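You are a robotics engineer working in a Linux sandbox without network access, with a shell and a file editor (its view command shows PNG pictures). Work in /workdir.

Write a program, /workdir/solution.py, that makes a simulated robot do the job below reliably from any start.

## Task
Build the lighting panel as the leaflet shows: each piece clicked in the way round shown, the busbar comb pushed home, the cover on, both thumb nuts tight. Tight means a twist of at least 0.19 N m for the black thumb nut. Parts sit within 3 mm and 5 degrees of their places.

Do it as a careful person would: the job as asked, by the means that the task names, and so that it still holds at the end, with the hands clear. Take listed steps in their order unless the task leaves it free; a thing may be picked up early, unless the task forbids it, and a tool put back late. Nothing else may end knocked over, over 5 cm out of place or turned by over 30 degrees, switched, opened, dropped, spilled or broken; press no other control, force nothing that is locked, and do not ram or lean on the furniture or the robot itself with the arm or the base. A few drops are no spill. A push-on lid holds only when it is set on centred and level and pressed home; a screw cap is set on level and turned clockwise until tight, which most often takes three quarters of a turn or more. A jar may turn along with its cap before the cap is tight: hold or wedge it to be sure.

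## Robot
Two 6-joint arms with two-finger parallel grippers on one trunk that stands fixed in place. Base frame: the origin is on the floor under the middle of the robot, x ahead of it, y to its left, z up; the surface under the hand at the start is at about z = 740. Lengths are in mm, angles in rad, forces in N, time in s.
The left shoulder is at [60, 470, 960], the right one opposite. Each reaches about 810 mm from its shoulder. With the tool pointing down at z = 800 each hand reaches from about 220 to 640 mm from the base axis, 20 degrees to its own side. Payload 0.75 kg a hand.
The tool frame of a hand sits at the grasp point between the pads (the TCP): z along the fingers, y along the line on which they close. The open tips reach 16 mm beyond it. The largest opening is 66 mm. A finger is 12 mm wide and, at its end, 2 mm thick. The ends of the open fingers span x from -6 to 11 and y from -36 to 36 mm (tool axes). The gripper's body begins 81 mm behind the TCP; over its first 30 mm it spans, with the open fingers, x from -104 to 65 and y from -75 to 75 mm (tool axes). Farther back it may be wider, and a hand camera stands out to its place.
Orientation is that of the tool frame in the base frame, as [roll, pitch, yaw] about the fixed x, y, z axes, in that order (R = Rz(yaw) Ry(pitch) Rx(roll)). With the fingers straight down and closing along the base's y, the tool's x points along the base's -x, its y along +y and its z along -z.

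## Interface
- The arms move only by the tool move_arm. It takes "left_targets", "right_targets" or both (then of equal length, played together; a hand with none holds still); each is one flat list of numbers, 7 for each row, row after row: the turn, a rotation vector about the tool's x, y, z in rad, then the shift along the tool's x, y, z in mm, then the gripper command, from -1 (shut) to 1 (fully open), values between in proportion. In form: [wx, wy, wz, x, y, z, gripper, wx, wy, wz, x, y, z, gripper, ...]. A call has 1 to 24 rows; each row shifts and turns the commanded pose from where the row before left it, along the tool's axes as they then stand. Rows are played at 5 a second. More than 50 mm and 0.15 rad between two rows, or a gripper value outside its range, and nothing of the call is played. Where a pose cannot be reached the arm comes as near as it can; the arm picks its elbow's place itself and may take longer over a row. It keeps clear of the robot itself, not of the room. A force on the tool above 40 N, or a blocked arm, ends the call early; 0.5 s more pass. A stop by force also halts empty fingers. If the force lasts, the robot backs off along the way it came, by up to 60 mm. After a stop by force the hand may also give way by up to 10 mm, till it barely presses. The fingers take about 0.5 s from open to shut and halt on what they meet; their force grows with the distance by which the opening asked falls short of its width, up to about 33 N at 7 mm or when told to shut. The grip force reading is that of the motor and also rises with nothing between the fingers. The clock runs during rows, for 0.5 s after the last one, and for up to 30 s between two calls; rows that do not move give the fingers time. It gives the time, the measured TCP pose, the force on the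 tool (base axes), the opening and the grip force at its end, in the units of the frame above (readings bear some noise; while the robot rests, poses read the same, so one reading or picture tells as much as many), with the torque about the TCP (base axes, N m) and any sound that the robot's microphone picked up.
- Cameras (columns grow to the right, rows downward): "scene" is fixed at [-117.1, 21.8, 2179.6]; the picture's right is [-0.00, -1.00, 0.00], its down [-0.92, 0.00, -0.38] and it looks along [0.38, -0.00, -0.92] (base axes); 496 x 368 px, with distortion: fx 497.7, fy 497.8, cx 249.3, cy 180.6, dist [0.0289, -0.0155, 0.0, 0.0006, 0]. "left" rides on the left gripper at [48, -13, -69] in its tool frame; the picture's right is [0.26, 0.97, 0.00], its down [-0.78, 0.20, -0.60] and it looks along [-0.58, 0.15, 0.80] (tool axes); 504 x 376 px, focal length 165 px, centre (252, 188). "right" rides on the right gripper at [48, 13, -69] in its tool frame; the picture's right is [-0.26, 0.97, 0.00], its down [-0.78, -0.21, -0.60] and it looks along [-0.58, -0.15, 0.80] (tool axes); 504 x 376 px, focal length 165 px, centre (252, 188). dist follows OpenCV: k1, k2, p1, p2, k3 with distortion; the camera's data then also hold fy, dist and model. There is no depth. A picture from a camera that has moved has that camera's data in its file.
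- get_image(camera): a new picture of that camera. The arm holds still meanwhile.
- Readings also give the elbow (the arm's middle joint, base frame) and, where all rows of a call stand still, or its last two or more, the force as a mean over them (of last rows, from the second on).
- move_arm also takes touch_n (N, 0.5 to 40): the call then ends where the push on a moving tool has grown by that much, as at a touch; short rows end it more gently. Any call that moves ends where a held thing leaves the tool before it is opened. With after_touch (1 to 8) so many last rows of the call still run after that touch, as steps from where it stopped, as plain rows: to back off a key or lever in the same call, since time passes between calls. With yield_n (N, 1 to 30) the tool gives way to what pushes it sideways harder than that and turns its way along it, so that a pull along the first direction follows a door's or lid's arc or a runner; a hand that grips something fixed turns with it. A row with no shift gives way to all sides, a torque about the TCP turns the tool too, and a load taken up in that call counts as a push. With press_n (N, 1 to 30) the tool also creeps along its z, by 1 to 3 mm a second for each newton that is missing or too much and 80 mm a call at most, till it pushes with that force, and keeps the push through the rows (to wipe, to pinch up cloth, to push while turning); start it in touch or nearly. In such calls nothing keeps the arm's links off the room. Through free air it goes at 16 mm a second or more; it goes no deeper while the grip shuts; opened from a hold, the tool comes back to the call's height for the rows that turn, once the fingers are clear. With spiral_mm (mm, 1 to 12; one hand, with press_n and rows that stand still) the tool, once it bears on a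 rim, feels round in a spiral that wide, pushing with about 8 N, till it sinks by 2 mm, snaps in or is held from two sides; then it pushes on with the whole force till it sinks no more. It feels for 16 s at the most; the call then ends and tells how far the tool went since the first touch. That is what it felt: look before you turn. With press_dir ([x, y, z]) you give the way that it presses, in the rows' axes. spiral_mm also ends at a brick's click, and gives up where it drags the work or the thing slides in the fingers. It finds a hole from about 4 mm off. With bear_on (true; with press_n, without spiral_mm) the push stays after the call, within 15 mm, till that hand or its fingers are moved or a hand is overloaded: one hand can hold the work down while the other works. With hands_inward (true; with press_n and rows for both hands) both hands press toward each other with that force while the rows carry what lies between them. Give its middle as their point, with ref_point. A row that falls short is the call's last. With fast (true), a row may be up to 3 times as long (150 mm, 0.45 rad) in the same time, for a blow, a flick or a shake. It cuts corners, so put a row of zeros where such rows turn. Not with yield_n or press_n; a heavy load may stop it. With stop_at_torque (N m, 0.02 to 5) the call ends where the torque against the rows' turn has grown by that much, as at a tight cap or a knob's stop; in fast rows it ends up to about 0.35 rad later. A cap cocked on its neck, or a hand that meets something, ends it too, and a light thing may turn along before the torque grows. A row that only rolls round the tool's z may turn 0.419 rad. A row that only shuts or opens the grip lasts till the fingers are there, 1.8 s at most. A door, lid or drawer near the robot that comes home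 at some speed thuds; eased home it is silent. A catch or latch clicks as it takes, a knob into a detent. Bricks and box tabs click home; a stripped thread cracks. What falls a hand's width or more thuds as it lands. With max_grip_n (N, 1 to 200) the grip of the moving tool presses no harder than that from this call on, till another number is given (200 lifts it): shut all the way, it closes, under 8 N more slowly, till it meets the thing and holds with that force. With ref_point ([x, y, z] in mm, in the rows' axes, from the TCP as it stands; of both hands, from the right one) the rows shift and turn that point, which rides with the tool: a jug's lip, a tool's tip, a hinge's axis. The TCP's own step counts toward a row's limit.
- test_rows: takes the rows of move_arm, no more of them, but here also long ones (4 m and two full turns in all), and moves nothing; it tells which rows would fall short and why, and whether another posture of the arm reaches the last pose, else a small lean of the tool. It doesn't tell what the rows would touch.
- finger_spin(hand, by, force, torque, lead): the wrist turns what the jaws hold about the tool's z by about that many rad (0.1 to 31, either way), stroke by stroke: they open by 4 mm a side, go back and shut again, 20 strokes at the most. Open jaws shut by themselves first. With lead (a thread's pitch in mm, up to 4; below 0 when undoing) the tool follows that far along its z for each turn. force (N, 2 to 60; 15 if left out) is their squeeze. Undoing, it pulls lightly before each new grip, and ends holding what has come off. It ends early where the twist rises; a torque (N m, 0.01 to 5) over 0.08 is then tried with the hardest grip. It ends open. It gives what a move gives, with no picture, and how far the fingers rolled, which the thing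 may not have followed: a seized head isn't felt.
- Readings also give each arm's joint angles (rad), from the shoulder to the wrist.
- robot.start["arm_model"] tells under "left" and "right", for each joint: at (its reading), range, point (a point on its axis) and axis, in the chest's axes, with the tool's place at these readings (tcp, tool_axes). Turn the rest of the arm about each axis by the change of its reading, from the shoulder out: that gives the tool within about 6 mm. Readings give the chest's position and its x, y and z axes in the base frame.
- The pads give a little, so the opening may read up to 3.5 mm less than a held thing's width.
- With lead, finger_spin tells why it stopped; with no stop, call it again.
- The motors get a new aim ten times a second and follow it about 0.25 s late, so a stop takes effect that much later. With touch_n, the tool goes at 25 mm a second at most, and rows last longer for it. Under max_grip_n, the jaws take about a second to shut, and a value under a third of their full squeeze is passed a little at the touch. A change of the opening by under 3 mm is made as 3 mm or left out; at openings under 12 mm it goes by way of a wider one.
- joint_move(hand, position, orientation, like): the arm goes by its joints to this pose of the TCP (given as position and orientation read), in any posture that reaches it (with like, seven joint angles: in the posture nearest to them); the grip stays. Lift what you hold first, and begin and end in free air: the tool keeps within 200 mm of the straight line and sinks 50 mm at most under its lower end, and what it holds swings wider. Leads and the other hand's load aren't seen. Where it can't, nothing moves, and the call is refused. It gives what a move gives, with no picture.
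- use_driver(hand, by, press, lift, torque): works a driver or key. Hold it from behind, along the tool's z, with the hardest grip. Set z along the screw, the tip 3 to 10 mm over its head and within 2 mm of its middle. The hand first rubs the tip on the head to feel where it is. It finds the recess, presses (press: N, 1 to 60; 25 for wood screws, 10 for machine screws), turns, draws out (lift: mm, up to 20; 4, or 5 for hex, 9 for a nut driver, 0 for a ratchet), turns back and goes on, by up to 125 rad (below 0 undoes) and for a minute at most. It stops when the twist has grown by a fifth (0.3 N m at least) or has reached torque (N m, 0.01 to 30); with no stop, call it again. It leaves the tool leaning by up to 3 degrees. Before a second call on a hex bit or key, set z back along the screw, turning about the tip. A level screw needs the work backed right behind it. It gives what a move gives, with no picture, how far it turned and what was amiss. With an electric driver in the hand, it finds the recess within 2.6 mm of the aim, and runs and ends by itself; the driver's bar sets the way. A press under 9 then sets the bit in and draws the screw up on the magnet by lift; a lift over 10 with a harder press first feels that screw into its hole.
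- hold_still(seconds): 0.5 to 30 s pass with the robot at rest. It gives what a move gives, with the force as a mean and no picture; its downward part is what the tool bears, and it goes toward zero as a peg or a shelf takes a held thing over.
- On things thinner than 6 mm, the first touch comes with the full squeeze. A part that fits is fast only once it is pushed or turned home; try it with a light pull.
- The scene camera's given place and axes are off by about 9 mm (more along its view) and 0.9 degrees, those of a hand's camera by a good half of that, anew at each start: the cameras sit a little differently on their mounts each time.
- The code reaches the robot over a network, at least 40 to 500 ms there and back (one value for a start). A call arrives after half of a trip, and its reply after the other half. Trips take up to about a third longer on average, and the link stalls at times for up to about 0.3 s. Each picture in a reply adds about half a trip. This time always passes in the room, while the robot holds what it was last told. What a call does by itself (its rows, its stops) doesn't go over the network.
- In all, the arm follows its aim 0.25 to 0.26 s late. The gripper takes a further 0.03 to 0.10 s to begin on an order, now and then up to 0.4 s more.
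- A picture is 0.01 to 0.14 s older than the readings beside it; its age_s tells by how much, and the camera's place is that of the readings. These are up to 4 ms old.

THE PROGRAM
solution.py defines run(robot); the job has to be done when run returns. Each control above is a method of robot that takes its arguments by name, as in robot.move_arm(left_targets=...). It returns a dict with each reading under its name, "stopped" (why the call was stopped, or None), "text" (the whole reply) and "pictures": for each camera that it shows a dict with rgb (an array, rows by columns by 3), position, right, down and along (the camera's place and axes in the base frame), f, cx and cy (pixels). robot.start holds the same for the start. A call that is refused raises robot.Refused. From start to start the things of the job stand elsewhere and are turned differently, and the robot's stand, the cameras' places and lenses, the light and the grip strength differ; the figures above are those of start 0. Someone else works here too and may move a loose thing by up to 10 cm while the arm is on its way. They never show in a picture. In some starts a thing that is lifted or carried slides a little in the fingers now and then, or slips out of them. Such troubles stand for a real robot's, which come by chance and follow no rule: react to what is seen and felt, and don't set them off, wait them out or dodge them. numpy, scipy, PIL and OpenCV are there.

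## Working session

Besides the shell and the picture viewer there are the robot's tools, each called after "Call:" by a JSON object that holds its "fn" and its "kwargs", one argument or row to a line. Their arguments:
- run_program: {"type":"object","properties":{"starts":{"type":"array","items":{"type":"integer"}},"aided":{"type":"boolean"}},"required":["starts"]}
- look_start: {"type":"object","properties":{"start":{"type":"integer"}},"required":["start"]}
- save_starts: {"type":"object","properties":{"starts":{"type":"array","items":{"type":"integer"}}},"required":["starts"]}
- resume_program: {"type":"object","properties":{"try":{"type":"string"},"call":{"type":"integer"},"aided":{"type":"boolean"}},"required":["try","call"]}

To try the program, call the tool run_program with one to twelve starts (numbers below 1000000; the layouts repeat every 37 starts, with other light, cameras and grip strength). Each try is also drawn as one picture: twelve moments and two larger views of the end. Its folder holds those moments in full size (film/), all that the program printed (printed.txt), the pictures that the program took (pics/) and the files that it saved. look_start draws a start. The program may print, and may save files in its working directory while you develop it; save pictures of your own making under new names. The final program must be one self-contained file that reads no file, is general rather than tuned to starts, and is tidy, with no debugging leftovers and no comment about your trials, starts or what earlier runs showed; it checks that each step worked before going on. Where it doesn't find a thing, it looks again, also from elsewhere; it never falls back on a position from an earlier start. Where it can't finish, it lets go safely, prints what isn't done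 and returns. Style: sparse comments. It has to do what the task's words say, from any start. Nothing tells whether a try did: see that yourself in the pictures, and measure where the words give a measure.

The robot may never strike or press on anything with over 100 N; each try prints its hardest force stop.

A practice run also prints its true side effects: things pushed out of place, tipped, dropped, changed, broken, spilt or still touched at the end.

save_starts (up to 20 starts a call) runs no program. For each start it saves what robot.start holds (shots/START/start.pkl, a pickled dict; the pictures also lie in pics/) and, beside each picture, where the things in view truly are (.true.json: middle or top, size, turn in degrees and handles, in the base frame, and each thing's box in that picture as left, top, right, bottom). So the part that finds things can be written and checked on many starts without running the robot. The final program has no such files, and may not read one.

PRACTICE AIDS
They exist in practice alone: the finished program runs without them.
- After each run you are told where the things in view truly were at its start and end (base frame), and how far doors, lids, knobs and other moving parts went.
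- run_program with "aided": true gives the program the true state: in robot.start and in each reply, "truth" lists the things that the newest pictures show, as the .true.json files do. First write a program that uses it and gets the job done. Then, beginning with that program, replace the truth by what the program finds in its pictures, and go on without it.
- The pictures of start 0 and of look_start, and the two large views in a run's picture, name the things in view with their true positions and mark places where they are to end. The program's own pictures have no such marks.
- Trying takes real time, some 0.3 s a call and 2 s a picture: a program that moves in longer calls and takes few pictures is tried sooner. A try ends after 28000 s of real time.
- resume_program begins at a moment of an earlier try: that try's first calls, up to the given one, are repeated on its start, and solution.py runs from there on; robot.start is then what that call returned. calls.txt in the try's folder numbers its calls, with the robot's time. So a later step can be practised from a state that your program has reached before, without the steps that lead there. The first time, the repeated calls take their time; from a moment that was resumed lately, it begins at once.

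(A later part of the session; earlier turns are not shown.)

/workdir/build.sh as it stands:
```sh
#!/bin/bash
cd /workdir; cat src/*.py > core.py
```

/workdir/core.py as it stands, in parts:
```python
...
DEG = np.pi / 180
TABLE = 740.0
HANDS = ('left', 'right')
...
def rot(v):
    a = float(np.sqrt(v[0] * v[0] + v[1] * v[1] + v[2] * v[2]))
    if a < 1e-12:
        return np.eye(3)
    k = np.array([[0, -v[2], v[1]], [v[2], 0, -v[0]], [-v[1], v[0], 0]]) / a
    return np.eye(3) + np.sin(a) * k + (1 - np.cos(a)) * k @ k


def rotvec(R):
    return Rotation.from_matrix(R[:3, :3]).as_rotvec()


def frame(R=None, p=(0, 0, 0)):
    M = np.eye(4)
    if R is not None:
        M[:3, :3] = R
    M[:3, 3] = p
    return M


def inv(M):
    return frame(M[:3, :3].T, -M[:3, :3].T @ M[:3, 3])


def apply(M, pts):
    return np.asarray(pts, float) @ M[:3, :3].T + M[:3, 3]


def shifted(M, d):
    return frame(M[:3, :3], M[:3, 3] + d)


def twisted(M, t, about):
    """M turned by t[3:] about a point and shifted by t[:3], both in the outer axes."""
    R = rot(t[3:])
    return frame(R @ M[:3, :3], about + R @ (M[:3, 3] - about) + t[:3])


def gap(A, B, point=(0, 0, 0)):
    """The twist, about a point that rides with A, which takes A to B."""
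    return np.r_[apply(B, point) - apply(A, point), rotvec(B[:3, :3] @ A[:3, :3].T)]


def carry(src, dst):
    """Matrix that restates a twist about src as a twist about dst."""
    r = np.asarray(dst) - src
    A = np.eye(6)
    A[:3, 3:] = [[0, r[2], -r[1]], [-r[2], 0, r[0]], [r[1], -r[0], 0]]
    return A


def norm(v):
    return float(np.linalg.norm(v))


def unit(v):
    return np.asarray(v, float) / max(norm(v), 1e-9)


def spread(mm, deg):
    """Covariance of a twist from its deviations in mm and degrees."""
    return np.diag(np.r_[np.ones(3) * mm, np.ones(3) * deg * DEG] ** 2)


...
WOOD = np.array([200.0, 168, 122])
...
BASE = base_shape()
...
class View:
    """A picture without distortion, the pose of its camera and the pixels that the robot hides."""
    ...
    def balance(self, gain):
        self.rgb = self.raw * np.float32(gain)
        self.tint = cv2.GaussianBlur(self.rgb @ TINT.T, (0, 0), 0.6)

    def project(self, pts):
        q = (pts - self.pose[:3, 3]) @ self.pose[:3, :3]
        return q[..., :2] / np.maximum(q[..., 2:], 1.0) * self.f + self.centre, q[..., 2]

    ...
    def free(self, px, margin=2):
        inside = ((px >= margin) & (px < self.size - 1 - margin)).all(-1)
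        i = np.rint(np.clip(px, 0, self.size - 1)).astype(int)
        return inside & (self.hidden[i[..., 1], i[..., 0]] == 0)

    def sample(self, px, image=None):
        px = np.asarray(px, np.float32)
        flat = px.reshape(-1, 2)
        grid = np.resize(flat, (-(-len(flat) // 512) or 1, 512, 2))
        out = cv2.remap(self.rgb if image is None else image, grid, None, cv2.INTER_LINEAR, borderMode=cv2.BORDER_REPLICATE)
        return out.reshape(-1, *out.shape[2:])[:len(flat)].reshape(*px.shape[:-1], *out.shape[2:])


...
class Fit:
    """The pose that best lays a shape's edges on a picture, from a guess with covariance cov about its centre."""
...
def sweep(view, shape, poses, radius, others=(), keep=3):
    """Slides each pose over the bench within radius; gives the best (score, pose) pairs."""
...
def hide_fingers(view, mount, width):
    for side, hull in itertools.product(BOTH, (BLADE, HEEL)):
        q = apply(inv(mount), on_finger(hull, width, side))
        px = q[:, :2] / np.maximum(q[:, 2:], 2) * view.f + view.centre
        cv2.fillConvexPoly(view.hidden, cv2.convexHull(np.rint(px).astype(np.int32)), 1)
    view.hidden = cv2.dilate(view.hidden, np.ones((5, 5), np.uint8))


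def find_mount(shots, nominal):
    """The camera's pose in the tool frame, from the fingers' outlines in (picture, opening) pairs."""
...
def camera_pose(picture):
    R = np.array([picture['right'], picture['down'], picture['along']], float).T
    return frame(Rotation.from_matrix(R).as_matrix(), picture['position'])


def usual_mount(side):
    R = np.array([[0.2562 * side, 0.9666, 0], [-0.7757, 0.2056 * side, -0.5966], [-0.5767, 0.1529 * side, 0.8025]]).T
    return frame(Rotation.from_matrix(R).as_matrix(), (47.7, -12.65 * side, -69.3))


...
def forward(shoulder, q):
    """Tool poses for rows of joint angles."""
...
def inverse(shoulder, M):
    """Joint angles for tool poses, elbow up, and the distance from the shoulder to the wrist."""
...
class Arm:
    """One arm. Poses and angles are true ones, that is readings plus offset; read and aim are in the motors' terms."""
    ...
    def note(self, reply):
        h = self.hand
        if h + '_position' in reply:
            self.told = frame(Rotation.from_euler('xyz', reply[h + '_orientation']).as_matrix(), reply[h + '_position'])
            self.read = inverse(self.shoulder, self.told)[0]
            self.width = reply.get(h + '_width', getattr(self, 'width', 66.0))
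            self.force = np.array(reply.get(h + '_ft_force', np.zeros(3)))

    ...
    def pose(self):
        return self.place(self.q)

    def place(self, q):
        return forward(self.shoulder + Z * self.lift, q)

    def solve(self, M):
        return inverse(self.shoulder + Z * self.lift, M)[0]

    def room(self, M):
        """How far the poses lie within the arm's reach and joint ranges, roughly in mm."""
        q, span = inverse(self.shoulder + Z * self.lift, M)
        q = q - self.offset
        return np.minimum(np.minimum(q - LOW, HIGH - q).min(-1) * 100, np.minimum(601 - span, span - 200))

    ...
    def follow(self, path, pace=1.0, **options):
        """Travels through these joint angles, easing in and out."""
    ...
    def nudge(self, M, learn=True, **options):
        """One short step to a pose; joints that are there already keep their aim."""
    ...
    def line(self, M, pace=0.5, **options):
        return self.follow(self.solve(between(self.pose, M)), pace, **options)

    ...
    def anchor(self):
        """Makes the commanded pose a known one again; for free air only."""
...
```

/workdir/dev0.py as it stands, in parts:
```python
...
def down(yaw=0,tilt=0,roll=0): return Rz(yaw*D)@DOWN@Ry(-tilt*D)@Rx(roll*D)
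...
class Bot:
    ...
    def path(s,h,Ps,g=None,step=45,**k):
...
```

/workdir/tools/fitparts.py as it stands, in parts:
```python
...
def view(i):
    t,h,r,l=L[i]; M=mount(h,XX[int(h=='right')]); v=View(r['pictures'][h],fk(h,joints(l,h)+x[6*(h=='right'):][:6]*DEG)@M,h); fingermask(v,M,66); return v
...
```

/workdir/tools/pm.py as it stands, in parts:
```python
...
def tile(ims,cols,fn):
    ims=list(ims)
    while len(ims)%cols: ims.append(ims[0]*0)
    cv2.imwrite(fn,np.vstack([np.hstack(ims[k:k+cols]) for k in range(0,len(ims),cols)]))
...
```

View /workdir/v/a.png

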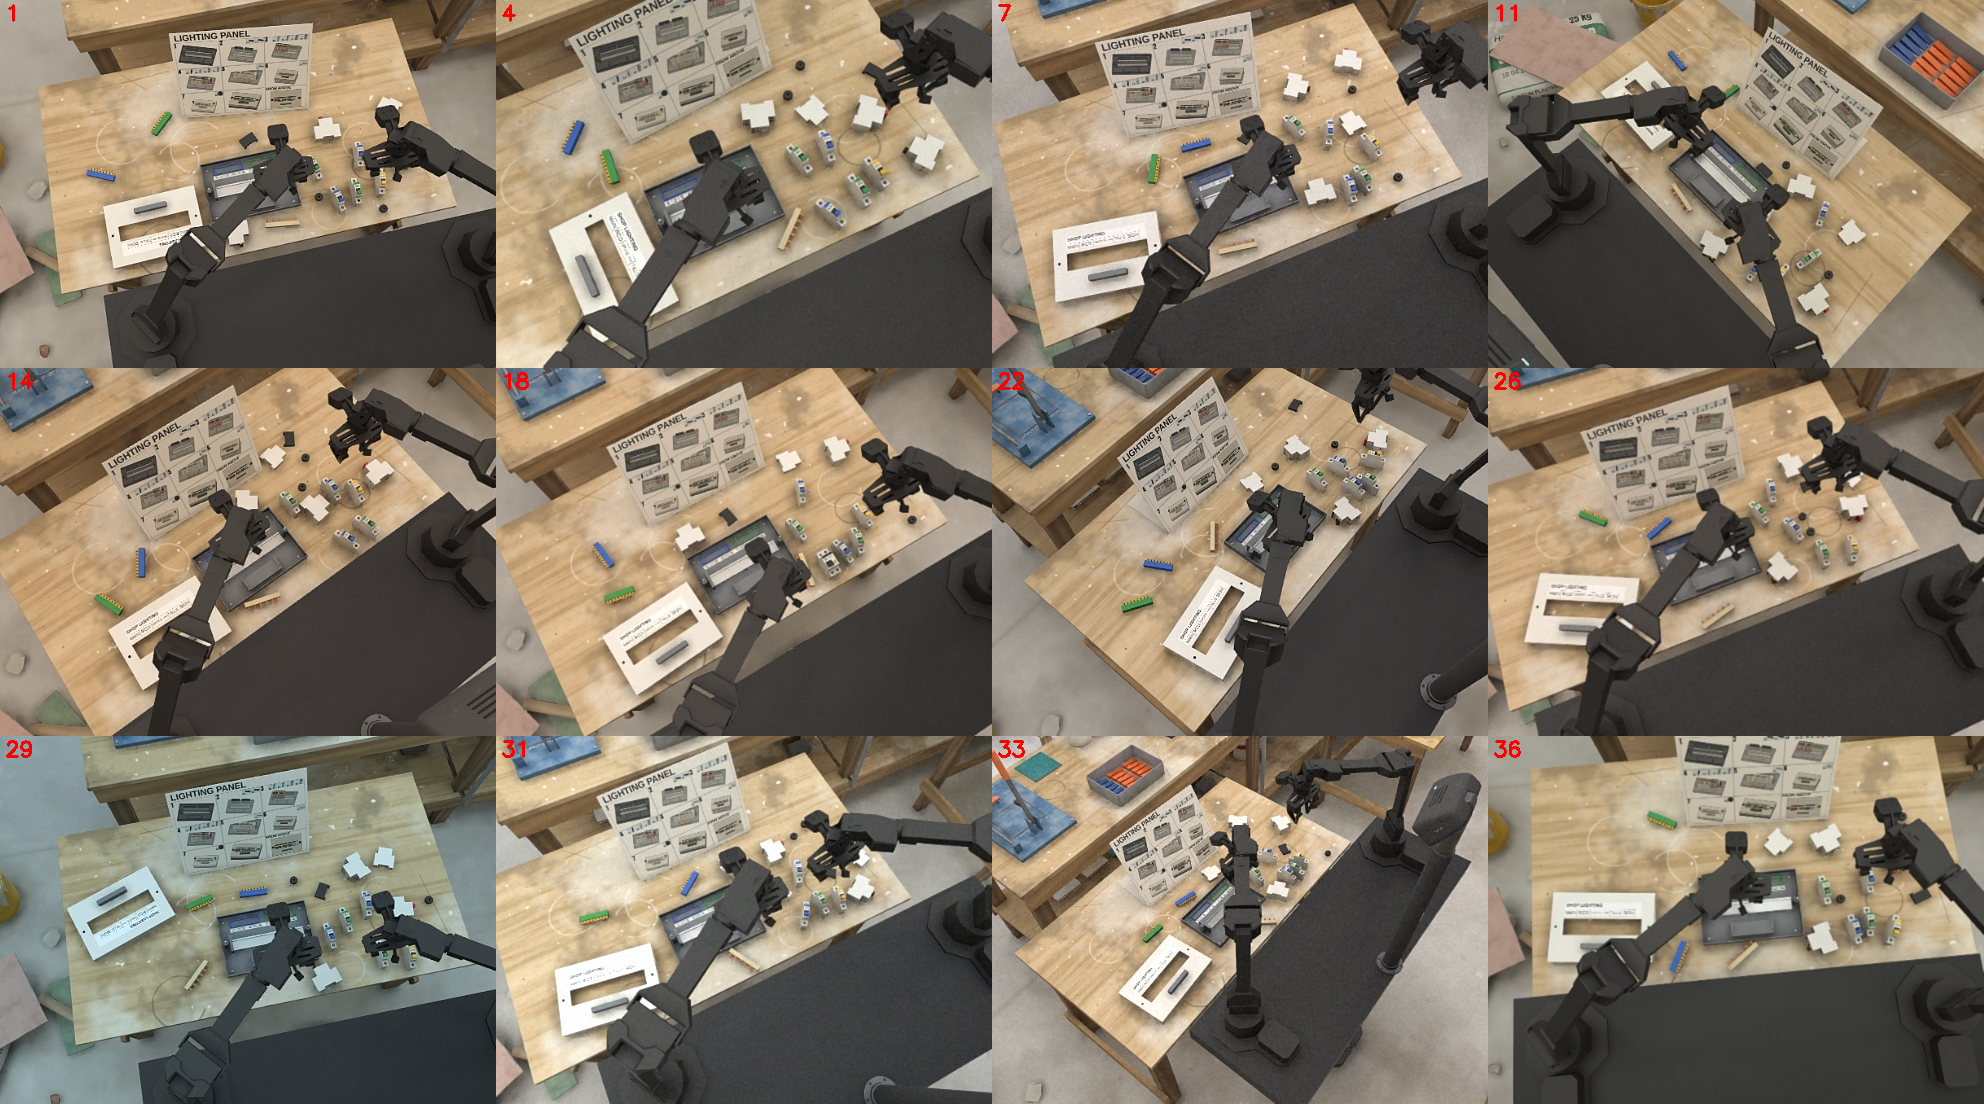

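```bash
cd /workdir; cat > src/60_sight.py <<'EOF'
# ---------------------------------------------------------------- calibration

DOWN = np.diag([-1.0, 1, -1])


def upright(x, y, yaw):
    return frame(rot(Z * yaw), (x, y, TABLE))


def plan_view(view, z=TABLE, cell=3.0):
    """The picture laid flat on the bench: colours, whether each cell is in view, and the cells' places."""
    places = np.moveaxis(np.mgrid[150:950:cell, -850:850:cell], 0, -1)
    px, depth = view.project(np.dstack([places, np.full(places.shape[:2], z)]))
    return view.sample(px), view.free(px) & (depth > 0), places


def white_balance(view):
    """Gains that give the bench its usual colour."""
    rgb, seen, places = plan_view(view, cell=8.0)
    rgb = rgb[seen & (places[..., 0] > 250) & (places[..., 0] < 750) & (np.abs(places[..., 1]) < 600)]
    if len(rgb) < 50:
        return None
    rgb = rgb[rgb.sum(1) > 0.75 * np.percentile(rgb.sum(1), 75)]
    warmth = np.log((rgb[:, 0] + 1) / (rgb[:, 2] + 1))
    return WOOD / np.median(rgb[warmth > np.percentile(warmth, 70) - 0.15], axis=0)


class Survey:
    """Least squares for the joints' offsets, the scene camera's error and the base's pose, from sightings of the base."""

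    SIGMA = np.r_[np.tile(np.array([0.7, 0.7, 1.0, 2.5, 2.5, 3.0]) * DEG, 2), 5, [7, 7, 10], np.full(3, 0.7 * DEG), 200, 200, 0.5]

    def __init__(self, arms, mounts, scene_pose, guess):
        self.arms, self.mounts, self.scene_pose, self.sightings = arms, mounts, scene_pose, []
        self.start = np.r_[np.zeros(19), guess[:2, 3], rotvec(guess)[2]]
        self.x, self.cov = self.start.copy(), np.diag(self.SIGMA ** 2)

    @property
    def base(self):
        return upright(*self.x[19:])

    def camera(self, name, angles, x=None):
        x = self.x if x is None else x
        if name == 'scene':
            return twisted(self.scene_pose, x[13:19], self.scene_pose[:3, 3])
        k = 6 * HANDS.index(name)
        return forward(self.arms[name].shoulder + Z * x[12], angles + x[k:k + 6]) @ self.mounts[name]

    def miss(self, name, angles, seen, x):
        return gap(upright(*x[19:]), self.camera(name, angles, x) @ seen, BASE.centre)

    def slope(self, *sighting):
        r = self.miss(*sighting, self.x)
        return r, np.array([(self.miss(*sighting, self.x + d) - r) * 1e5 for d in np.eye(len(self.x)) * 1e-5]).T

    def play(self, name, angles):
        """What the model leaves out, as a covariance of the base's apparent pose."""
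        A = carry(self.camera(name, angles)[:3, 3], apply(self.base, BASE.centre))
        return A @ (spread(0.3, 0.03) if name == 'scene' else spread(1.0, 0.25)) @ A.T

    def doubt(self, name, angles):
        _, J = self.slope(name, angles, inv(self.camera(name, angles)) @ self.base)
        return J @ self.cov @ J.T + self.play(name, angles)

    def add(self, name, angles, view, fit):
        noise = np.linalg.inv(fit.info / 4 + np.linalg.inv(spread(100, 30))) + self.play(name, angles)
        self.sightings.append(((name, angles, inv(view.pose) @ fit.pose), np.linalg.inv(noise)))
        for again in range(4):
            H = np.diag(self.SIGMA ** -2)
            g = H @ (self.x - self.start)
            for sighting, W in self.sightings:
                r, J = self.slope(*sighting)
                W = W / (1 + (r @ W @ r / 40 if again > 1 else 0))
                H, g = H + J.T @ W @ J, g + J.T @ W @ r
            self.cov = np.linalg.inv(H)
            self.x = self.x - self.cov @ g
        for k, hand in enumerate(HANDS):
            self.arms[hand].offset, self.arms[hand].lift = self.x[6 * k:6 * k + 6], self.x[12]


def find_base(view):
    """The dark tray on the bench."""
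    rgb, seen, places = plan_view(view, TABLE + 10)
    dark = (rgb[..., 0] < 140) & (rgb[..., 0] < 1.15 * rgb[..., 2] + 5) & seen & (places[..., 0] > 260)
    score = 2.2 * cv2.blur(dark.astype(np.float32), (95, 65)) - cv2.blur(dark.astype(np.float32), (125, 95))
    middle = places.reshape(-1, 2)[(score * (places[..., 0] < 700)).argmax()]
    guesses = sweep(view, BASE, [upright(*middle, a * DEG) for a in range(-130, -49, 4)], 40)
    return max((Fit(view, BASE, pose, spread((6, 6, 15), (1, 1, 2.5))) for _, pose in guesses), key=lambda f: f.support, default=None)


def attitudes(tilts=(0, 15, 30, 45), yaws=12):
    """Tool orientations that point more or less down."""
    leans = [rot(tilt * DEG * np.array([np.cos(a), np.sin(a), 0])) for tilt in tilts for a in np.arange(8 if tilt else 1) * np.pi / 4]
    return np.array([lean @ rot(Z * 2 * np.pi * k / yaws) @ DOWN for lean in leans for k in range(yaws)])


def viewpoints(mount, target, distance, Rs, rise=0.5):
    """Tool poses from which the camera shows the target clear of the fingers."""
    M = np.tile(np.eye(4), (len(Rs), 1, 1))
    M[:, :3, :3] = Rs
    M[:, :3, 3] = target - Rs @ apply(mount, distance * unit([0, -rise, 1]))
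    return M


EOF
python - <<'EOF'
import re
s=open('/workdir/src/10_geom.py').read()
s=s.replace("np.ones(3) * deg * DEG","np.ones(3) * deg * DEG")
open('/workdir/src/10_geom.py','w').write(s)
EOF
./build.sh
cat > devlog.py <<'EOF'
import pickle, time, traceback, numpy as np
class Logged:
    def __init__(s,robot):
        s._r=robot; s.start=robot.start; s.Refused=robot.Refused; s.calls=[]; s.f=open('calls.pkl','wb'); pickle.dump(('start',{},robot.start),s.f); s.n=0
    def __getattr__(s,name):
        def call(**k):
            r=getattr(s._r,name)(**k); s.n+=1; pickle.dump((name,k,r),s.f); s.f.flush(); return r
        return call
def load(run):
    out=[]
    with open(f'/workdir/runs/{run}/calls.pkl','rb') as f:
        while True:
            try: out.append(pickle.load(f))
            except Exception: return out
EOF
cat > solution.py <<'EOF'
import sys; sys.path.insert(0,'/workdir')
from core import *
from devlog import *
np.set_printoptions(precision=2,suppress=True,linewidth=170)
BODY=np.array([(x,y,z) for x in(-104,65) for y in(-75,75) for z in(-81,-150)]+[(0,36,16),(0,-36,16)])
def run(robot):
    robot=Logged(robot); arms={}; shots=[]
    def listen(r):
        for a in arms.values(): a.note(r)
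    for h in HANDS: arms[h]=Arm(robot,h,listen)
    mounts={h:find_mount([(robot.start['pictures'][h],66)],usual_mount(a.side))[0] for h,a in arms.items()}
    for a in arms.values(): a.anchor(); a.follow([a.home]); print('home',(a.q-a.home)/DEG)
    def pic(h,tag):
        r=robot.get_image(camera=h); p=r['pictures'][h]; shots.append((tag,h,p,None if h=='scene' else arms[h].read.copy(),{k:(a.read.copy(),a.width) for k,a in arms.items()})); return p
    p=pic('scene','scene'); v=View(p,camera_pose(p)); v.balance(white_balance(v)); f=find_base(v); print('base',f.pose[:3,3],f.share)
    S=Survey(arms,mounts,camera_pose(p),f.pose); S.add('scene',None,v,f)
    rng=np.random.default_rng(0)
    def safe(M):
        P=M[:,None,:3,:3]@BODY[None,:,:,None]; P=P[...,0]+M[:,None,:3,3]
        return (P[...,2].min(1)>850)&((P[...,0]-0.3*(P[...,2]-740)).max(1)<680)
    def goto(a,M):
        q=a.solve(M); up=np.array([0,-.35,0,0,0,0])
        a.follow([q] if safe(a.place(np.linspace(a.q,q,20))).all() else [a.q+up,q+up,q])
    truth={t['name']:np.array(t['centre']) for t in robot.start['truth']['things']} if isinstance(robot.start['truth'],dict) else {t['name']:np.array(t['centre']) for t in robot.start['truth']}
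    for h,a in arms.items():
        gain=None
        for i in range(22):
            while True:
                M=viewpoints(mounts[h],apply(S.base,[rng.uniform(-90,90),rng.uniform(-30,30),10]),rng.uniform(190,330) if i>1 else 330,attitudes())
                M=M[(a.room(M)>3)&safe(M)]
                if len(M): break
            M=M[rng.integers(len(M))]; goto(a,M); 
            for k in range(5):
                t=gap(a.pose,M); print(round(norm(t[:3]),1),end=' '); a.nudge(M)
            t=gap(a.pose,M); print(t[:3],t[3:]/DEG,end=' ')
            p=pic(h,'base'); v=View(p,S.camera(h,a.read),h); hide_fingers(v,mounts[h],a.width); gain=white_balance(v) if gain is None else gain; v.balance(gain)
            cov=S.doubt(h,a.read); f=Fit(v,BASE,S.base,cov)
            if i<2:
                for s,g in sweep(v,BASE,[twisted(S.base,np.r_[0,0,0,Z*d*DEG],S.base[:3,3]) for d in range(-9,10,3)],45):
                    f2=Fit(v,BASE,g,cov+spread(4,1.5)); f=f2 if f2.support>f.support else f
            print(h,round(f.share,2),round(f.support),round(f.strain,1))
            if f.share>0.3: S.add(h,a.read,v,f)
        print(S.x[:12]/DEG,S.x[12:])
        for name in(['black end stop','black thumb nut'] if h=='right' else ['white panel cover','blue neutral bar']):
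            if name not in truth: continue
            for i in range(4):
                M=viewpoints(mounts[h],truth[name],260 if 'cover' in name else 170,attitudes()); M=M[a.room(M)>3]
                P=(M[:,None,:3,:3]@BODY[None,:,:,None])[...,0]+M[:,None,:3,3]; M=M[(P[...,2].min(1)>825)&(((P[...,0]-0.3*(P[...,2]-740)).max(1)<690)|(P[...,1].max(1)<-200))]
                if len(M): goto(a,M[rng.integers(len(M))]); pic(h,name)
        if h=='left':
            M=viewpoints(mounts[h],np.array([770,S.base[1,3],860]),190,np.array([rot(Z*-.4)@rot(Y*-.6)@DOWN]),0.25)
            M=viewpoints(mounts[h],np.array([790,S.base[1,3]+20,830]),240,np.array([rot(Z*-.2)@rot(Y*-.9)@DOWN]),0.55); print(a.room(M),M[0,:3,3])
            if a.room(M)[0]>0: goto(a,M[0]); pic(h,'leaflet')
        a.follow([a.q+[0,-.35,0,0,0,0],a.home])
    L,R=arms['left'],arms['right']
    M=viewpoints(mounts['right'],np.array([380,120,1040]),300,np.array([rot(Z*np.pi/2)@rot(Y*-1.25)@DOWN]),0.55); print(R.room(M),M[0,:3,3])
    goto(R,M[0])
    for yaw in(-90,-45,0,45,90):
        M=frame(rot(Z*yaw*DEG)@DOWN,[380,120,940])
        if L.room(M)>0: goto(L,M); pic('right','gripper')
    pickle.dump((shots,mounts,S.x,S.sightings,S.scene_pose),open('tour.pkl','wb'))
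EOF
```

```text
(no output)
```

Call:
{"fn": "run_program", "kwargs": {
  "starts": [0,29],
  "aided": true
}}

```text
start 0: the program ran to its end; ended at 632 s after 396 calls; force stops 0; side effects: none; picture: runs/010_start0/film.png
truly, at the start (base frame, mm): busbar comb middle [332.0, 77.0, 748.0], turned 89.0 degrees; white panel cover middle [408.0, 410.0, 766.0], turned -91.0 degrees; blue neutral bar middle [574.0, 322.0, 748.0], turned -150.0 degrees; green earth bar middle [698.0, 419.0, 748.0], turned -154.0 degrees; red main switch middle [504.0, -431.0, 758.0], turned 16.0 degrees; black earth leakage trip middle [407.0, -116.0, 758.0], turned -13.0 degrees; green breaker middle [367.0, -265.0, 778.0], turned -91.0 degrees; green breaker middle [597.0, -148.0, 778.0], turned -80.0 degrees; yellow breaker middle [398.0, -327.0, 778.0], turned -68.0 degrees; blue breaker middle [334.0, -210.0, 778.0], turned -81.0 degrees; blue breaker middle [521.0, -268.0, 778.0], turned -107.0 degrees; grey time switch middle [634.0, -293.0, 758.0], turned -170.0 degrees; white blanking piece middle [320.0, -61.0, 749.0], turned -166.0 degrees; black end stop middle [636.0, -68.0, 745.0], turned -52.0 degrees; black thumb nut middle [766.0, -360.0, 748.0], turned 75.0 degrees; black thumb nut middle [555.0, -335.0, 748.0], turned 175.0 degrees
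truly, at the end (base frame, mm): busbar comb middle [332.0, 77.0, 748.0], turned 89.0 degrees; white panel cover middle [408.0, 410.0, 766.0], turned -91.0 degrees; blue neutral bar middle [574.0, 322.0, 748.0], turned -150.0 degrees; green earth bar middle [698.0, 419.0, 748.0], turned -154.0 degrees; red main switch middle [504.0, -431.0, 758.0], turned 16.0 degrees; black earth leakage trip middle [407.0, -116.0, 758.0], turned -13.0 degrees; green breaker middle [367.0, -265.0, 778.0], turned -91.0 degrees; green breaker middle [597.0, -148.0, 778.0], turned -80.0 degrees; yellow breaker middle [398.0, -327.0, 778.0], turned -68.0 degrees; blue breaker middle [334.0, -210.0, 778.0], turned -81.0 degrees; blue breaker middle [521.0, -268.0, 778.0], turned -107.0 degrees; white blanking piece middle [320.0, -61.0, 749.0], turned -166.0 degrees; black end stop middle [636.0, -68.0, 745.0], turned -52.0 degrees; black thumb nut middle [766.0, -360.0, 748.0], turned 75.0 degrees; black thumb nut middle [555.0, -335.0, 748.0], turned 175.0 degrees; leaflet middle [825.0, 85.0, 873.0], turned -96.0 degrees
0.12 -0.13] left 0.71 994 4.0
1.4 0.3 1.2 1.7 1.3 [ 0.78 -0.15 -1.42] [ 0.07 -0.16 -0.37] left 0.74 937 7.7
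1.3 1.2 0.4 0.3 0.6 [ 1.   -0.48  1.08] [-0.2  -0.27  0.01] left 0.68 1027 4.4
1.5 2.2 3.0 2.1 4.2 [ 0.79 -1.24  0.59] [-0.43 -0.17  0.05] left 0.66 804 0.4
1.4 1.4 5.4 4.0 1.7 [0.55 0.87 1.29] [ 0.24  0.2  -0.2 ] left 0.69 1062 8.9
4.5 2.7 2.6 3.0 2.4 [ 0.82 -1.16  1.42] [-0.2  -0.38 -0.05] left 0.65 699 4.7
[-0.47 -0.    0.41  1.91  2.97  3.09  0.    0.    0.    0.    0.    0.  ] [  2.65   1.21   1.56  -6.36   0.     0.     0.01 463.73  77.79  -1.57]
[33.94] [669.3  127.31 943.22]
12.6 11.2 6.5 2.3 1.0 [ 0.5  -0.33  4.67] [ 0.33 -0.23 -0.09] right 0.57 642 2.1
6.7 1.6 2.0 7.6 1.8 [-1.35 -0.16 -0.64] [-0.17  0.52 -0.08] right 0.62 571 4.2
5.0 1.2 1.8 5.5 2.5 [-0.47  0.25 -0.51] [ 0.06  0.1  -0.01] right 0.66 829 13.2
1.0 0.9 1.2 0.6 0.7 [-0.45  0.32  0.72] [-0.16  0.12 -0.01] right 0.62 701 2.7
2.6 2.4 3.0 0.8 1.3 [-0.42 -1.59  0.55] [-0.25  0.09  0.02] right 0.58 473 0.3
2.6 2.5 1.6 0.7 0.8 [-0.5  -0.31  0.14] [0.16 0.06 0.14] right 0.68 777 5.7
0.7 0.6 4.7 2.8 1.4 [0.34 0.17 0.14] [ 0.09 -0.18 -0.02] right 0.62 874 0.9
2.5 1.6 1.8 3.2 2.7 [-1.24 -1.52 -1.66] [-0.23  0.23  0.1 ] right 0.62 669 0.3
4.0 1.1 2.3 3.5 1.4 [-0.65 -0.   -1.04] [-0.1   0.03  0.19] right 0.55 699 2.6
4.0 2.9 4.3 1.7 3.6 [0.04 1.14 3.63] [0.33 0.02 0.13] right 0.62 797 0.8
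7.0 2.2 2.5 1.1 2.0 [ 0.43 -0.68  3.32] [ 0.05 -0.21 -0.12] right 0.62 811 1.2
1.8 0.3 3.0 1.6 2.2 [-0.02  1.26  0.2 ] [-0.01  0.27  0.28] right 0.62 653 4.5
2.1 2.7 1.2 1.6 0.4 [ 0.03 -0.36 -0.23] [-0.11  0.04  0.2 ] right 0.55 1034 8.1
3.0 1.5 2.2 0.8 1.1 [-1.6  -0.38 -0.98] [-0.19  0.29  0.15] right 0.63 932 1.3
0.9 0.8 1.1 1.0 1.7 [-0.68  0.11  0.73] [-0.03 -0.17  0.16] right 0.68 1159 4.5
3.1 3.1 3.6 3.3 3.4 [0.75 0.35 0.94] [-0.1  -0.43  0.44] right 0.59 717 0.9
2.7 1.4 1.5 2.2 2.7 [-0.58  0.66  6.03] [ 0.57 -0.22  0.04] right 0.7 1062 12.5
4.3 1.0 0.8 0.5 0.9 [-0.92  0.75  0.23] [0.29 0.26 0.01] right 0.68 1062 3.9
3.1 4.7 2.0 0.5 2.7 [ 0.06 -0.94 -3.01] [-0.16  0.08  0.15] right 0.67 928 5.1
3.1 3.4 1.6 0.9 1.5 [0.04 1.1  3.97] [-0.06 -0.12  0.01] right 0.66 1196 5.6
5.5 2.7 1.0 1.6 3.3 [-0.29  0.32  1.61] [-0.03  0.05 -0.01] right 0.6 821 0.5
2.0 1.5 0.5 0.9 1.1 [-1.36 -1.57 -4.62] [-0.58  0.71 -0.01] right 0.62 928 0.9
[-0.42  0.03  0.42  1.9   2.96  3.19  0.48 -0.19  0.37  0.23  1.29 -3.06] [  2.96   1.29   1.62  -6.44   0.     0.     0.01 464.02  78.15  -1.57]
[78.81] [ 384.41  -95.41 1123.59]

start 29: the program ran to its end; ended at 582 s after 370 calls; force stops 0; side effects: none; picture: runs/010_start29/film.png
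truly, at the start (base frame, mm): busbar comb middle [400.0, 408.0, 748.0], turned 134.0 degrees; white panel cover middle [649.0, 611.0, 766.0], turned 110.0 degrees; blue neutral bar middle [638.0, 186.0, 748.0], turned 86.0 degrees; green earth bar middle [633.0, 362.0, 748.0], turned -76.0 degrees; red main switch middle [477.0, -264.0, 758.0], turned -105.0 degrees; black earth leakage trip middle [324.0, 29.0, 758.0], turned 9.0 degrees; green breaker middle [351.0, -156.0, 778.0], turned -89.0 degrees; green breaker middle [477.0, -77.0, 778.0], turned -84.0 degrees; yellow breaker middle [330.0, -239.0, 778.0], turned -96.0 degrees; blue breaker middle [436.0, -15.0, 778.0], turned -84.0 degrees; blue breaker middle [516.0, -154.0, 778.0], turned -93.0 degrees; grey time switch middle [646.0, -151.0, 758.0], turned 104.0 degrees; white blanking piece middle [667.0, -261.0, 749.0], turned -22.0 degrees; black end stop middle [596.0, -35.0, 745.0], turned 57.0 degrees; black thumb nut middle [649.0, 48.0, 748.0], turned 39.0 degrees; black thumb nut middle [496.0, -360.0, 748.0], turned 0.0 degrees
truly, at the end (base frame, mm): busbar comb middle [400.0, 408.0, 748.0], turned 134.0 degrees; white panel cover middle [649.0, 611.0, 766.0], turned 110.0 degrees; blue neutral bar middle [638.0, 186.0, 748.0], turned 86.0 degrees; green earth bar middle [633.0, 362.0, 748.0], turned -76.0 degrees; red main switch middle [477.0, -264.0, 758.0], turned -105.0 degrees; black earth leakage trip middle [324.0, 29.0, 758.0], turned 9.0 degrees; green breaker middle [351.0, -156.0, 778.0], turned -89.0 degrees; green breaker middle [477.0, -77.0, 778.0], turned -84.0 degrees; yellow breaker middle [330.0, -239.0, 778.0], turned -96.0 degrees; blue breaker middle [436.0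, -15.0, 778.0], turned -84.0 degrees; blue breaker middle [516.0, -154.0, 778.0], turned -93.0 degrees; grey time switch middle [646.0, -151.0, 758.0], turned 104.0 degrees; white blanking piece middle [667.0, -261.0, 749.0], turned -22.0 degrees; black end stop middle [596.0, -35.0, 745.0], turned 57.0 degrees; black thumb nut middle [649.0, 48.0, 748.0], turned 39.0 degrees
.36 -2.45] [0.46 0.43 0.33] left 0.68 959 0.3
1.0 1.8 0.9 0.8 0.8 [ 0.86 -0.48 -0.32] [-0.27 -0.18 -0.01] left 0.67 1015 0.5
1.9 1.6 1.2 1.5 1.2 [0.01 0.64 1.14] [ 0.26  0.02 -0.08] left 0.73 1150 1.7
4.2 2.9 1.0 1.5 1.4 [ 0.15 -1.47  1.8 ] [-0.31  0.03 -0.05] left 0.56 649 4.0
2.7 2.4 1.1 1.1 3.8 [-0.94 -0.32 -1.49] [-0.07  0.35  0.17] left 0.59 641 0.9
2.1 1.0 0.8 1.5 4.4 [-1.49 -1.18 -0.84] [-0.16  0.24 -0.33] left 0.63 616 1.4
[ 0.97  0.2  -0.34 -3.37  1.76 -0.76  0.    0.    0.    0.    0.    0.  ] [  2.66  -2.26   1.23   0.04   0.01   0.01  -0.02 469.84 172.    -1.57]
[16.3] [676.58 220.48 942.04]
12.9 11.3 6.8 5.0 1.9 [-0.45  1.13  0.01] [ 0.21 -0.2   0.  ] right 0.62 750 5.8
1.9 10.0 1.3 3.0 2.4 [2.29 1.55 3.42] [ 0.51 -0.53  0.01] right 0.58 469 7.6
2.1 3.2 4.8 2.0 4.5 [-0.38 -0.24  3.59] [-0.05 -0.28  0.26] right 0.57 617 4.3
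1.6 2.6 1.6 1.8 1.1 [-0.19 -0.32 -1.69] [-0.19 -0.04  0.13] right 0.61 565 3.4
4.5 4.9 3.1 2.6 1.6 [-0.16 -1.26 -1.58] [-0.1   0.72 -0.35] right 0.65 629 2.2
0.7 0.8 2.5 1.6 1.6 [0.77 1.69 0.33] [-0.02 -0.14 -0.07] right 0.65 814 2.8
2.4 2.6 2.6 1.9 2.7 [-0.98  0.48 -1.23] [-0.09 -0.04  0.18] right 0.64 940 2.1
5.7 2.5 1.6 1.6 2.0 [ 1.14 -0.37  2.58] [0.26 0.28 0.06] right 0.64 973 3.2
6.7 6.7 2.7 0.4 0.3 [0.54 0.03 0.64] [-0.19 -0.18  0.  ] right 0.67 701 2.2
1.3 2.2 2.3 1.3 1.8 [-0.94  0.7  -0.66] [ 0.36  0.47 -0.28] right 0.57 416 0.7
4.5 3.3 3.1 1.2 2.8 [-0.53 -0.81 -0.43] [-0.44  0.14  0.1 ] right 0.56 1040 10.1
4.0 2.0 2.9 5.9 2.0 [-0.14  0.7   0.87] [ 0.11 -0.08 -0.06] right 0.69 941 3.6
3.6 5.4 5.2 5.1 4.7 [2.   0.11 3.3 ] [ 0.23 -0.38 -0.2 ] right 0.65 820 1.1
8.5 4.5 1.7 2.2 0.6 [2.33 0.85 2.83] [ 0.39 -0.5  -0.09] right 0.67 826 3.8
2.2 1.2 0.9 1.5 2.3 [-0.23 -0.97 -3.7 ] [-0.21  0.34 -0.13] right 0.59 628 2.7
1.7 1.7 1.3 0.7 2.2 [-1.4   0.46 -0.95] [0.26 0.03 0.19] right 0.57 524 2.2
2.5 2.7 1.8 2.3 2.3 [ 0.63 -0.62 -0.12] [-0.27 -0.19 -0.1 ] right 0.66 925 0.8
1.7 2.1 1.3 1.0 1.1 [0.36 0.14 0.27] [ 0.12 -0.07 -0.04] right 0.65 836 1.8
3.3 1.9 2.1 1.7 2.8 [1.5  0.78 2.  ] [ 0.23 -0.35 -0.09] right 0.6 516 0.7
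5.3 1.8 0.5 0.3 2.4 [0.41 0.23 0.84] [ 0.01  0.07 -0.08] right 0.61 606 0.9
4.4 3.7 2.5 1.8 2.1 [-0.67 -0.19  0.47] [-0.36 -0.07  0.43] right 0.63 894 2.4
3.1 3.0 3.6 10.2 3.9 [3.19 1.22 6.43] [ 0.42 -0.3   0.44] right 0.5 922 4.6
[ 0.86  0.2  -0.36 -3.37  1.77 -0.7   1.44  0.25  0.18 -4.51  1.09 -2.77] [  2.6   -2.29   1.16   0.1    0.01   0.01  -0.02 469.33 171.17  -1.57]
[77.47] [ 381.34  -93.49 1110.97]
```

```bash
cd /workdir; cat > tools/lag2.py <<'EOF'
import sys; sys.path.insert(0,'/workdir')
from core import *
from devlog import *
np.set_printoptions(precision=2,suppress=True,linewidth=190)
def track(run):
    C=load(run); cmd={}; out=[]
    for n,k,r in C:
        if n=='joint_move': cmd[k['hand']]=frame(Rotation.from_euler('xyz',k['orientation']).as_matrix(),k['position'])
        if n=='move_arm':
            h='left' if 'left_targets' in k else 'right'; rows=np.reshape(k[h+'_targets'],(-1,7)); sh=np.array([60,470 if h=='left' else -470,960.]); qs=[inverse(sh,cmd[h])[0]]
            for w in rows: cmd[h]=cmd[h]@frame(rot(w[:3]),w[3:6]); qs.append(inverse(sh,cmd[h])[0])
            M=frame(Rotation.from_euler('xyz',r[h+'_orientation']).as_matrix(),r[h+'_position'])
            out.append((h,np.array(qs),inverse(sh,M)[0],r,cmd[h],M))
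    return out
if __name__=='__main__':
    O=track(sys.argv[1]); a,b=int(sys.argv[2]),int(sys.argv[3])
    for i in range(a,b):
        h,qs,q,r,c,M=O[i]; print(len(qs)-1,'dcmd',(qs[-1]-qs[0])/DEG,'dread',(q-O[i-1][2])/DEG,'lag',(q-qs[-1])/DEG,round(r['time_s']-O[i-1][3]['time_s'],1))
EOF
python tools/lag2.py 010_start29 200 236
```

```text
1 dcmd [ 0.1   0.27 -0.15 -0.12  0.27 -0.11] dread [ 0.05  0.08  0.04 -0.01 -0.09 -0.06] lag [-0.4  -0.13  2.23  0.64 -0.72  0.28] 0.9
1 dcmd [ 0.07  0.21  0.   -0.    0.34 -0.  ] dread [ 0.29  0.74 -1.05 -0.48  0.67  0.08] lag [-0.18  0.4   1.19  0.16 -0.38  0.36] 1.0
12 dcmd [-33.18 -13.28   6.79  69.13  -9.03 -48.93] dread [-32.8  -11.41   5.93  68.52  -8.37 -48.94] lag [ 0.2   2.27  0.32 -0.45  0.28  0.36] 3.8
1 dcmd [0.47 0.   0.   0.   0.   0.  ] dread [ 0.   -0.18  0.48  0.32 -0.49 -0.54] lag [-0.28  2.09  0.8  -0.13 -0.21 -0.18] 0.9
1 dcmd [ 0.03 -0.26 -0.84 -0.   -0.1   0.22] dread [ 0.06 -0.11 -0.45 -0.05  0.14  0.17] lag [-0.25  2.24  1.18 -0.18  0.02 -0.23] 0.9
1 dcmd [ 0.   -0.18  0.81 -0.   -0.2   0.19] dread [ 0.02 -0.13 -0.12 -0.07 -0.06  0.15] lag [-0.23  2.28  0.26 -0.25  0.16 -0.27] 0.9
1 dcmd [ 0.   -0.08  0.14  0.03 -0.15 -0.  ] dread [ 0.03 -0.07  0.11 -0.07 -0.11 -0.03] lag [-0.21  2.29  0.23 -0.35  0.2  -0.3 ] 0.9
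1 dcmd [-0.51  0.    0.06  0.17  0.    0.  ] dread [-0.1  -0.14  0.47  0.55 -0.33 -0.04] lag [ 0.2   2.15  0.63  0.04 -0.13 -0.34] 0.9
12 dcmd [-12.08 -14.72  40.23  31.14 -18.69  19.89] dread [-12.03 -15.07  39.92  30.69 -18.36  19.98] lag [ 0.24  1.8   0.33 -0.42  0.2  -0.25] 3.8
2 dcmd [ 0.    1.84  0.    0.    0.   -0.  ] dread [-0.01  0.29  0.16  0.2  -0.36  0.06] lag [ 0.23  0.25  0.49 -0.22 -0.16 -0.19] 1.1
2 dcmd [ 0.   -1.84 -0.    0.13  0.62  0.  ] dread [-0.1  -0.13 -0.04 -0.3   0.85  0.59] lag [ 0.13  1.96  0.45 -0.65  0.08  0.39] 1.1
1 dcmd [ 0.47  0.   -0.    0.36 -0.62 -0.49] dread [ 0.01 -0.16  0.05  0.4  -0.2  -0.34] lag [-0.33  1.8   0.51 -0.62  0.5   0.54] 0.9
1 dcmd [ 0.05  1.72 -0.75  0.   -0.24 -0.22] dread [ 0.04  0.28  0.05  0.68 -0.82 -1.09] lag [-0.34  0.35  1.31  0.06 -0.08 -0.33] 0.9
2 dcmd [ 0.   -1.74 -0.09 -1.14  0.47  0.71] dread [ 0.02 -0.21 -0.34 -1.3   0.53  0.91] lag [-0.32  1.89  1.06 -0.1  -0.02 -0.14] 1.1
24 dcmd [ 35.26  26.39 -40.75 -81.35 -10.28 145.34] dread [ 35.67  24.79 -39.82 -81.29 -10.67 145.84] lag [ 0.09  0.29  1.99 -0.04 -0.41  0.36] 6.3
1 dcmd [ 0.    0.44 -0.   -0.    0.   -0.  ] dread [-0.11  0.29 -0.21  0.19 -0.03 -0.3 ] lag [-0.02  0.15  1.78  0.15 -0.44  0.06] 0.9
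1 dcmd [-0.54 -0.    0.    0.    0.07 -0.2 ] dread [-0.41  0.35 -0.35  0.05  0.62 -0.18] lag [0.12 0.5  1.44 0.2  0.11 0.07] 1.0
1 dcmd [ 0.54  0.   -0.24  0.   -0.07 -0.  ] dread [ 0.    0.02 -0.06  0.02  0.04 -0.02] lag [-0.42  0.52  1.62  0.22  0.21  0.05] 0.8
1 dcmd [ 0.07  0.   -0.09  0.   -0.13 -0.  ] dread [ 0.19 -0.06  0.09 -0.58 -0.79  0.32] lag [-0.31  0.46  1.8  -0.36 -0.45  0.38] 1.0
1 dcmd [-0.54  0.   -0.    0.77  0.09 -0.03] dread [-0.07  0.01 -0.14  1.35  0.58 -0.3 ] lag [0.17 0.47 1.66 0.22 0.04 0.11] 0.9
1 dcmd [ 0.    0.   -0.   -0.77  0.   -0.  ] dread [-0.03  0.05 -0.13 -1.21 -0.43  0.51] lag [ 0.14  0.52  1.53 -0.22 -0.39  0.62] 1.0
24 dcmd [ -4.83 -23.11  -2.51  13.22  12.15  99.84] dread [ -4.73 -21.74  -2.61  13.27  12.54  99.11] lag [ 0.23  1.89  1.43 -0.18  0.01 -0.11] 6.2
15 dcmd [-1.54 21.16 -0.83  4.26  4.04 31.78] dread [-1.68 19.48 -0.83  4.86  3.78 31.79] lag [ 0.09  0.21  1.43  0.42 -0.24 -0.1 ] 3.9
1 dcmd [ 0.49 -0.    0.   -0.04  0.   -0.  ] dread [ 0.14  0.09  0.15 -0.46  0.09  0.35] lag [-0.26  0.3   1.59  0.01 -0.15  0.26] 1.0
1 dcmd [-0.49  0.15  0.    0.    0.15 -0.26] dread [ 0.    0.22 -0.4   0.07 -0.06 -0.25] lag [ 0.23  0.38  1.18  0.07 -0.37  0.27] 0.9
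1 dcmd [-0.05  0.    1.   -0.1   0.2  -0.  ] dread [-0.02  0.08  0.93 -0.02  0.04 -0.12] lag [ 0.26  0.45  1.12  0.15 -0.53  0.15] 0.9
3 dcmd [-0.04 -1.98 -0.8  -0.13  0.17  0.  ] dread [-0.09 -0.26 -0.43 -0.09  0.62 -0.07] lag [ 0.21  2.16  1.49  0.19 -0.08  0.08] 1.3
2 dcmd [-0.    1.96 -0.18  0.   -0.21 -0.  ] dread [-0.02  0.13 -0.06  0.01 -0.44 -0.13] lag [ 0.19  0.34  1.62  0.19 -0.31 -0.05] 1.1
24 dcmd [ -10.04  -21.9     2.72   22.2     3.71 -133.4 ] dread [  -9.96  -20.59    2.06   21.86    3.85 -132.85] lag [ 0.28  1.64  0.95 -0.15 -0.17  0.5 ] 6.3
18 dcmd [ -5.67  21.54   0.88  12.37   2.17 -75.43] dread [ -5.9   19.68   1.6   12.6    1.97 -76.39] lag [ 0.06 -0.21  1.67  0.08 -0.37 -0.46] 4.3
1 dcmd [ 0.5  -0.   -1.   -0.33 -0.    0.39] dread [ 0.01  0.31 -0.09 -0.01 -0.   -0.06] lag [-0.43  0.1   2.59  0.4  -0.37 -0.91] 0.9
1 dcmd [ 0.11  0.18  0.   -0.18  0.15  0.43] dread [ 0.14  0.08 -0.17 -0.26 -0.01  0.3 ] lag [-0.41 -0.    2.42  0.31 -0.52 -1.04] 0.9
1 dcmd [ 0.    0.12  0.   -0.    0.15  0.34] dread [ 0.08  0.27 -0.62 -0.43  0.51  1.14] lag [-0.32  0.14  1.8  -0.12 -0.16 -0.23] 0.9
2 dcmd [-0.61 -2.16 -0.    0.51 -0.18 -1.15] dread [-0.19 -0.34 -0.7   0.6   0.09 -0.91] lag [ 0.11  1.96  1.1  -0.03  0.1   0.01] 1.3
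3 dcmd [ 0.62  2.08  1.   -0.   -0.3   0.73] dread [ 0.19  0.43  0.53  0.01 -0.29  0.1 ] lag [-0.32  0.31  0.63 -0.02  0.1  -0.62] 1.3
24 dcmd [ 18.98 -10.32  19.7  -54.74 -30.35 -11.11] dread [ 19.16 -10.64  20.57 -55.22 -30.7  -10.09] lag [-0.14 -0.01  1.5  -0.49 -0.24  0.4 ] 6.2
```

```bash
cd /workdir; cat > solution.py <<'EOF'
import sys; sys.path.insert(0,'/workdir')
from core import *
from devlog import *
np.set_printoptions(precision=2,suppress=True,linewidth=170)
def run(robot):
    robot=Logged(robot); arms={}; out={}
    def listen(r):
        for a in arms.values(): a.note(r)
    for h in HANDS: arms[h]=Arm(robot,h,listen)
    for a in arms.values(): a.anchor(); a.follow([a.home])
    a=arms['right']; M=frame(DOWN,[420,-300,960])
    def test(tag,rows,n,**k):
        a.adrift=True; a.anchor(); a.follow([a.solve(shifted(M,[-10,0,20]))]); a.line(M); P=[]
        for i in range(n):
            r=robot.move_arm(right_targets=[float(x) for w in rows for x in [*w,1]],**k); listen(r)
            for w in rows: a.aim=a.aim@frame(rot(np.array(w[:3])),w[3:])
            P.append((a.aim.copy(),a.told.copy(),a.read.copy()))
        out[tag]=P
        E=np.array([gap(c,m) for c,m,_ in P])[n//3:]; E[:,3:]/=DEG; d=np.diff(E,axis=0); d-=d.mean(0)
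        print(f'{tag:10}','sd diff',d.std(0),'ac1',(d[1:]*d[:-1]).mean(0)/d.var(0))
    v=unit([-1,0.3,1]).tolist()
    test('zero',[[0]*6],15)
    test('t0.02',[[0,0,0]+[x*.02 for x in v]],24)
    test('t0.4',[[0,0,0]+[x*.4 for x in v]],45)
    test('t1',[[0,0,0]+[x*1 for x in v]],36)
    test('t3',[[0,0,0]+[x*3 for x in v]],24)
    test('t3x.33',[[0,0,0]+[x/3 for x in v]]*3,36)
    test('t1+zeros',[[0,0,0]+[x for x in v]]+[[0]*6]*4,36)
    test('t1touch',[[0,0,0]+[x for x in v]],36,touch_n=15)
    test('r1e-5',[[0,0,1e-5]+[x for x in v]],36)
    test('r1e-3',[[0,0,1e-3]+[x for x in v]],36)
    test('r1e-2',[[0,0,1e-2]+[x for x in v]],36)
    test('ronly',[[0,0,1e-2,0,0,0]],30)
    pickle.dump(out,open('ctl.pkl','wb'))
EOF
```

```text
(no output)
```

Call:
{"fn": "run_program", "kwargs": {
  "starts": [29],
  "aided": true
}}

```text
start 29: the program ran to its end; ended at 457 s after 430 calls; force stops 0; side effects: none; picture: runs/011_start29/film.png
truly, at the start (base frame, mm): busbar comb middle [400.0, 408.0, 748.0], turned 134.0 degrees; white panel cover middle [649.0, 611.0, 766.0], turned 110.0 degrees; blue neutral bar middle [638.0, 186.0, 748.0], turned 86.0 degrees; green earth bar middle [633.0, 362.0, 748.0], turned -76.0 degrees; red main switch middle [477.0, -264.0, 758.0], turned -105.0 degrees; black earth leakage trip middle [324.0, 29.0, 758.0], turned 9.0 degrees; green breaker middle [351.0, -156.0, 778.0], turned -89.0 degrees; green breaker middle [477.0, -77.0, 778.0], turned -84.0 degrees; yellow breaker middle [330.0, -239.0, 778.0], turned -96.0 degrees; blue breaker middle [436.0, -15.0, 778.0], turned -84.0 degrees; blue breaker middle [516.0, -154.0, 778.0], turned -93.0 degrees; grey time switch middle [646.0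, -151.0, 758.0], turned 104.0 degrees; white blanking piece middle [667.0, -261.0, 749.0], turned -22.0 degrees; black end stop middle [596.0, -35.0, 745.0], turned 57.0 degrees; black thumb nut middle [649.0, 48.0, 748.0], turned 39.0 degrees; black thumb nut middle [496.0, -360.0, 748.0], turned 0.0 degrees
truly, at the end (base frame, mm): busbar comb middle [400.0, 408.0, 748.0], turned 134.0 degrees; white panel cover middle [649.0, 611.0, 766.0], turned 110.0 degrees; blue neutral bar middle [638.0, 186.0, 748.0], turned 86.0 degrees; green earth bar middle [633.0, 362.0, 748.0], turned -76.0 degrees; red main switch middle [477.0, -264.0, 758.0], turned -105.0 degrees; black earth leakage trip middle [324.0, 29.0, 758.0], turned 9.0 degrees; green breaker middle [351.0, -156.0, 778.0], turned -89.0 degrees; green breaker middle [477.0, -77.0, 778.0], turned -84.0 degrees; yellow breaker middle [330.0, -239.0, 778.0], turned -96.0 degrees; blue breaker middle [436.0, -15.0, 778.0], turned -84.0 degrees; blue breaker middle [516.0, -154.0, 778.0], turned -93.0 degrees; grey time switch middle [646.0, -151.0, 758.0], turned 104.0 degrees; white blanking piece middle [667.0, -261.0, 749.0], turned -22.0 degrees; black end stop middle [596.0, -35.0, 745.0], turned 57.0 degrees; black thumb nut middle [649.0, 48.0, 748.0], turned 39.0 degrees; black thumb nut middle [496.0, -360.0, 748.0], turned 0.0 degrees
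zero       sd diff [0.03 0.04 0.04 0.   0.04 0.  ] ac1 [-0.16  0.37 -0.36 -0.16 -0.16 -0.16]
solution.py:20: RuntimeWarning: invalid value encountered in divide
  print(f'{tag:10}','sd diff',d.std(0),'ac1',(d[1:]*d[:-1]).mean(0)/d.var(0))
t0.02      sd diff [0.09 0.08 0.04 0.   0.   0.  ] ac1 [-0.42 -0.01  0.16   nan   nan   nan]
t0.4       sd diff [0.24 0.18 0.45 0.07 0.05 0.  ] ac1 [-0.27 -0.02 -0.23 -0.42  0.07 -0.4 ]
t1         sd diff [0.36 0.32 0.5  0.03 0.06 0.03] ac1 [-0.56 -0.17 -0.45  0.   -0.44 -0.52]
t3         sd diff [0.43 0.39 0.38 0.01 0.06 0.03] ac1 [-0.56 -0.34 -0.63 -0.08 -0.27 -0.4 ]
t3x.33     sd diff [0.33 0.23 0.62 0.03 0.08 0.  ] ac1 [-0.38 -0.45 -0.46 -0.   -0.17 -0.09]
t1+zeros   sd diff [0.33 0.18 0.39 0.03 0.06 0.03] ac1 [-0.34 -0.31 -0.12  0.01 -0.27  0.15]
t1touch    sd diff [0.4  0.27 0.32 0.   0.04 0.01] ac1 [ 0.   -0.02 -0.26 -0.08 -0.17 -0.05]
r1e-5      sd diff [0.31 0.18 0.4  0.02 0.04 0.  ] ac1 [-0.71 -0.28 -0.57 -0.72 -0.31 -0.56]
r1e-3      sd diff [0.49 0.23 0.53 0.07 0.11 0.11] ac1 [ 0.01  0.17 -0.36  0.14  0.33  0.02]
r1e-2      sd diff [0.66 0.52 0.57 0.16 0.24 0.2 ] ac1 [-0.49 -0.4  -0.1  -0.43 -0.44 -0.22]
ronly      sd diff [0.5  0.48 0.22 0.13 0.14 0.28] ac1 [-0.3  -0.29  0.02 -0.42 -0.41 -0.5 ]
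```

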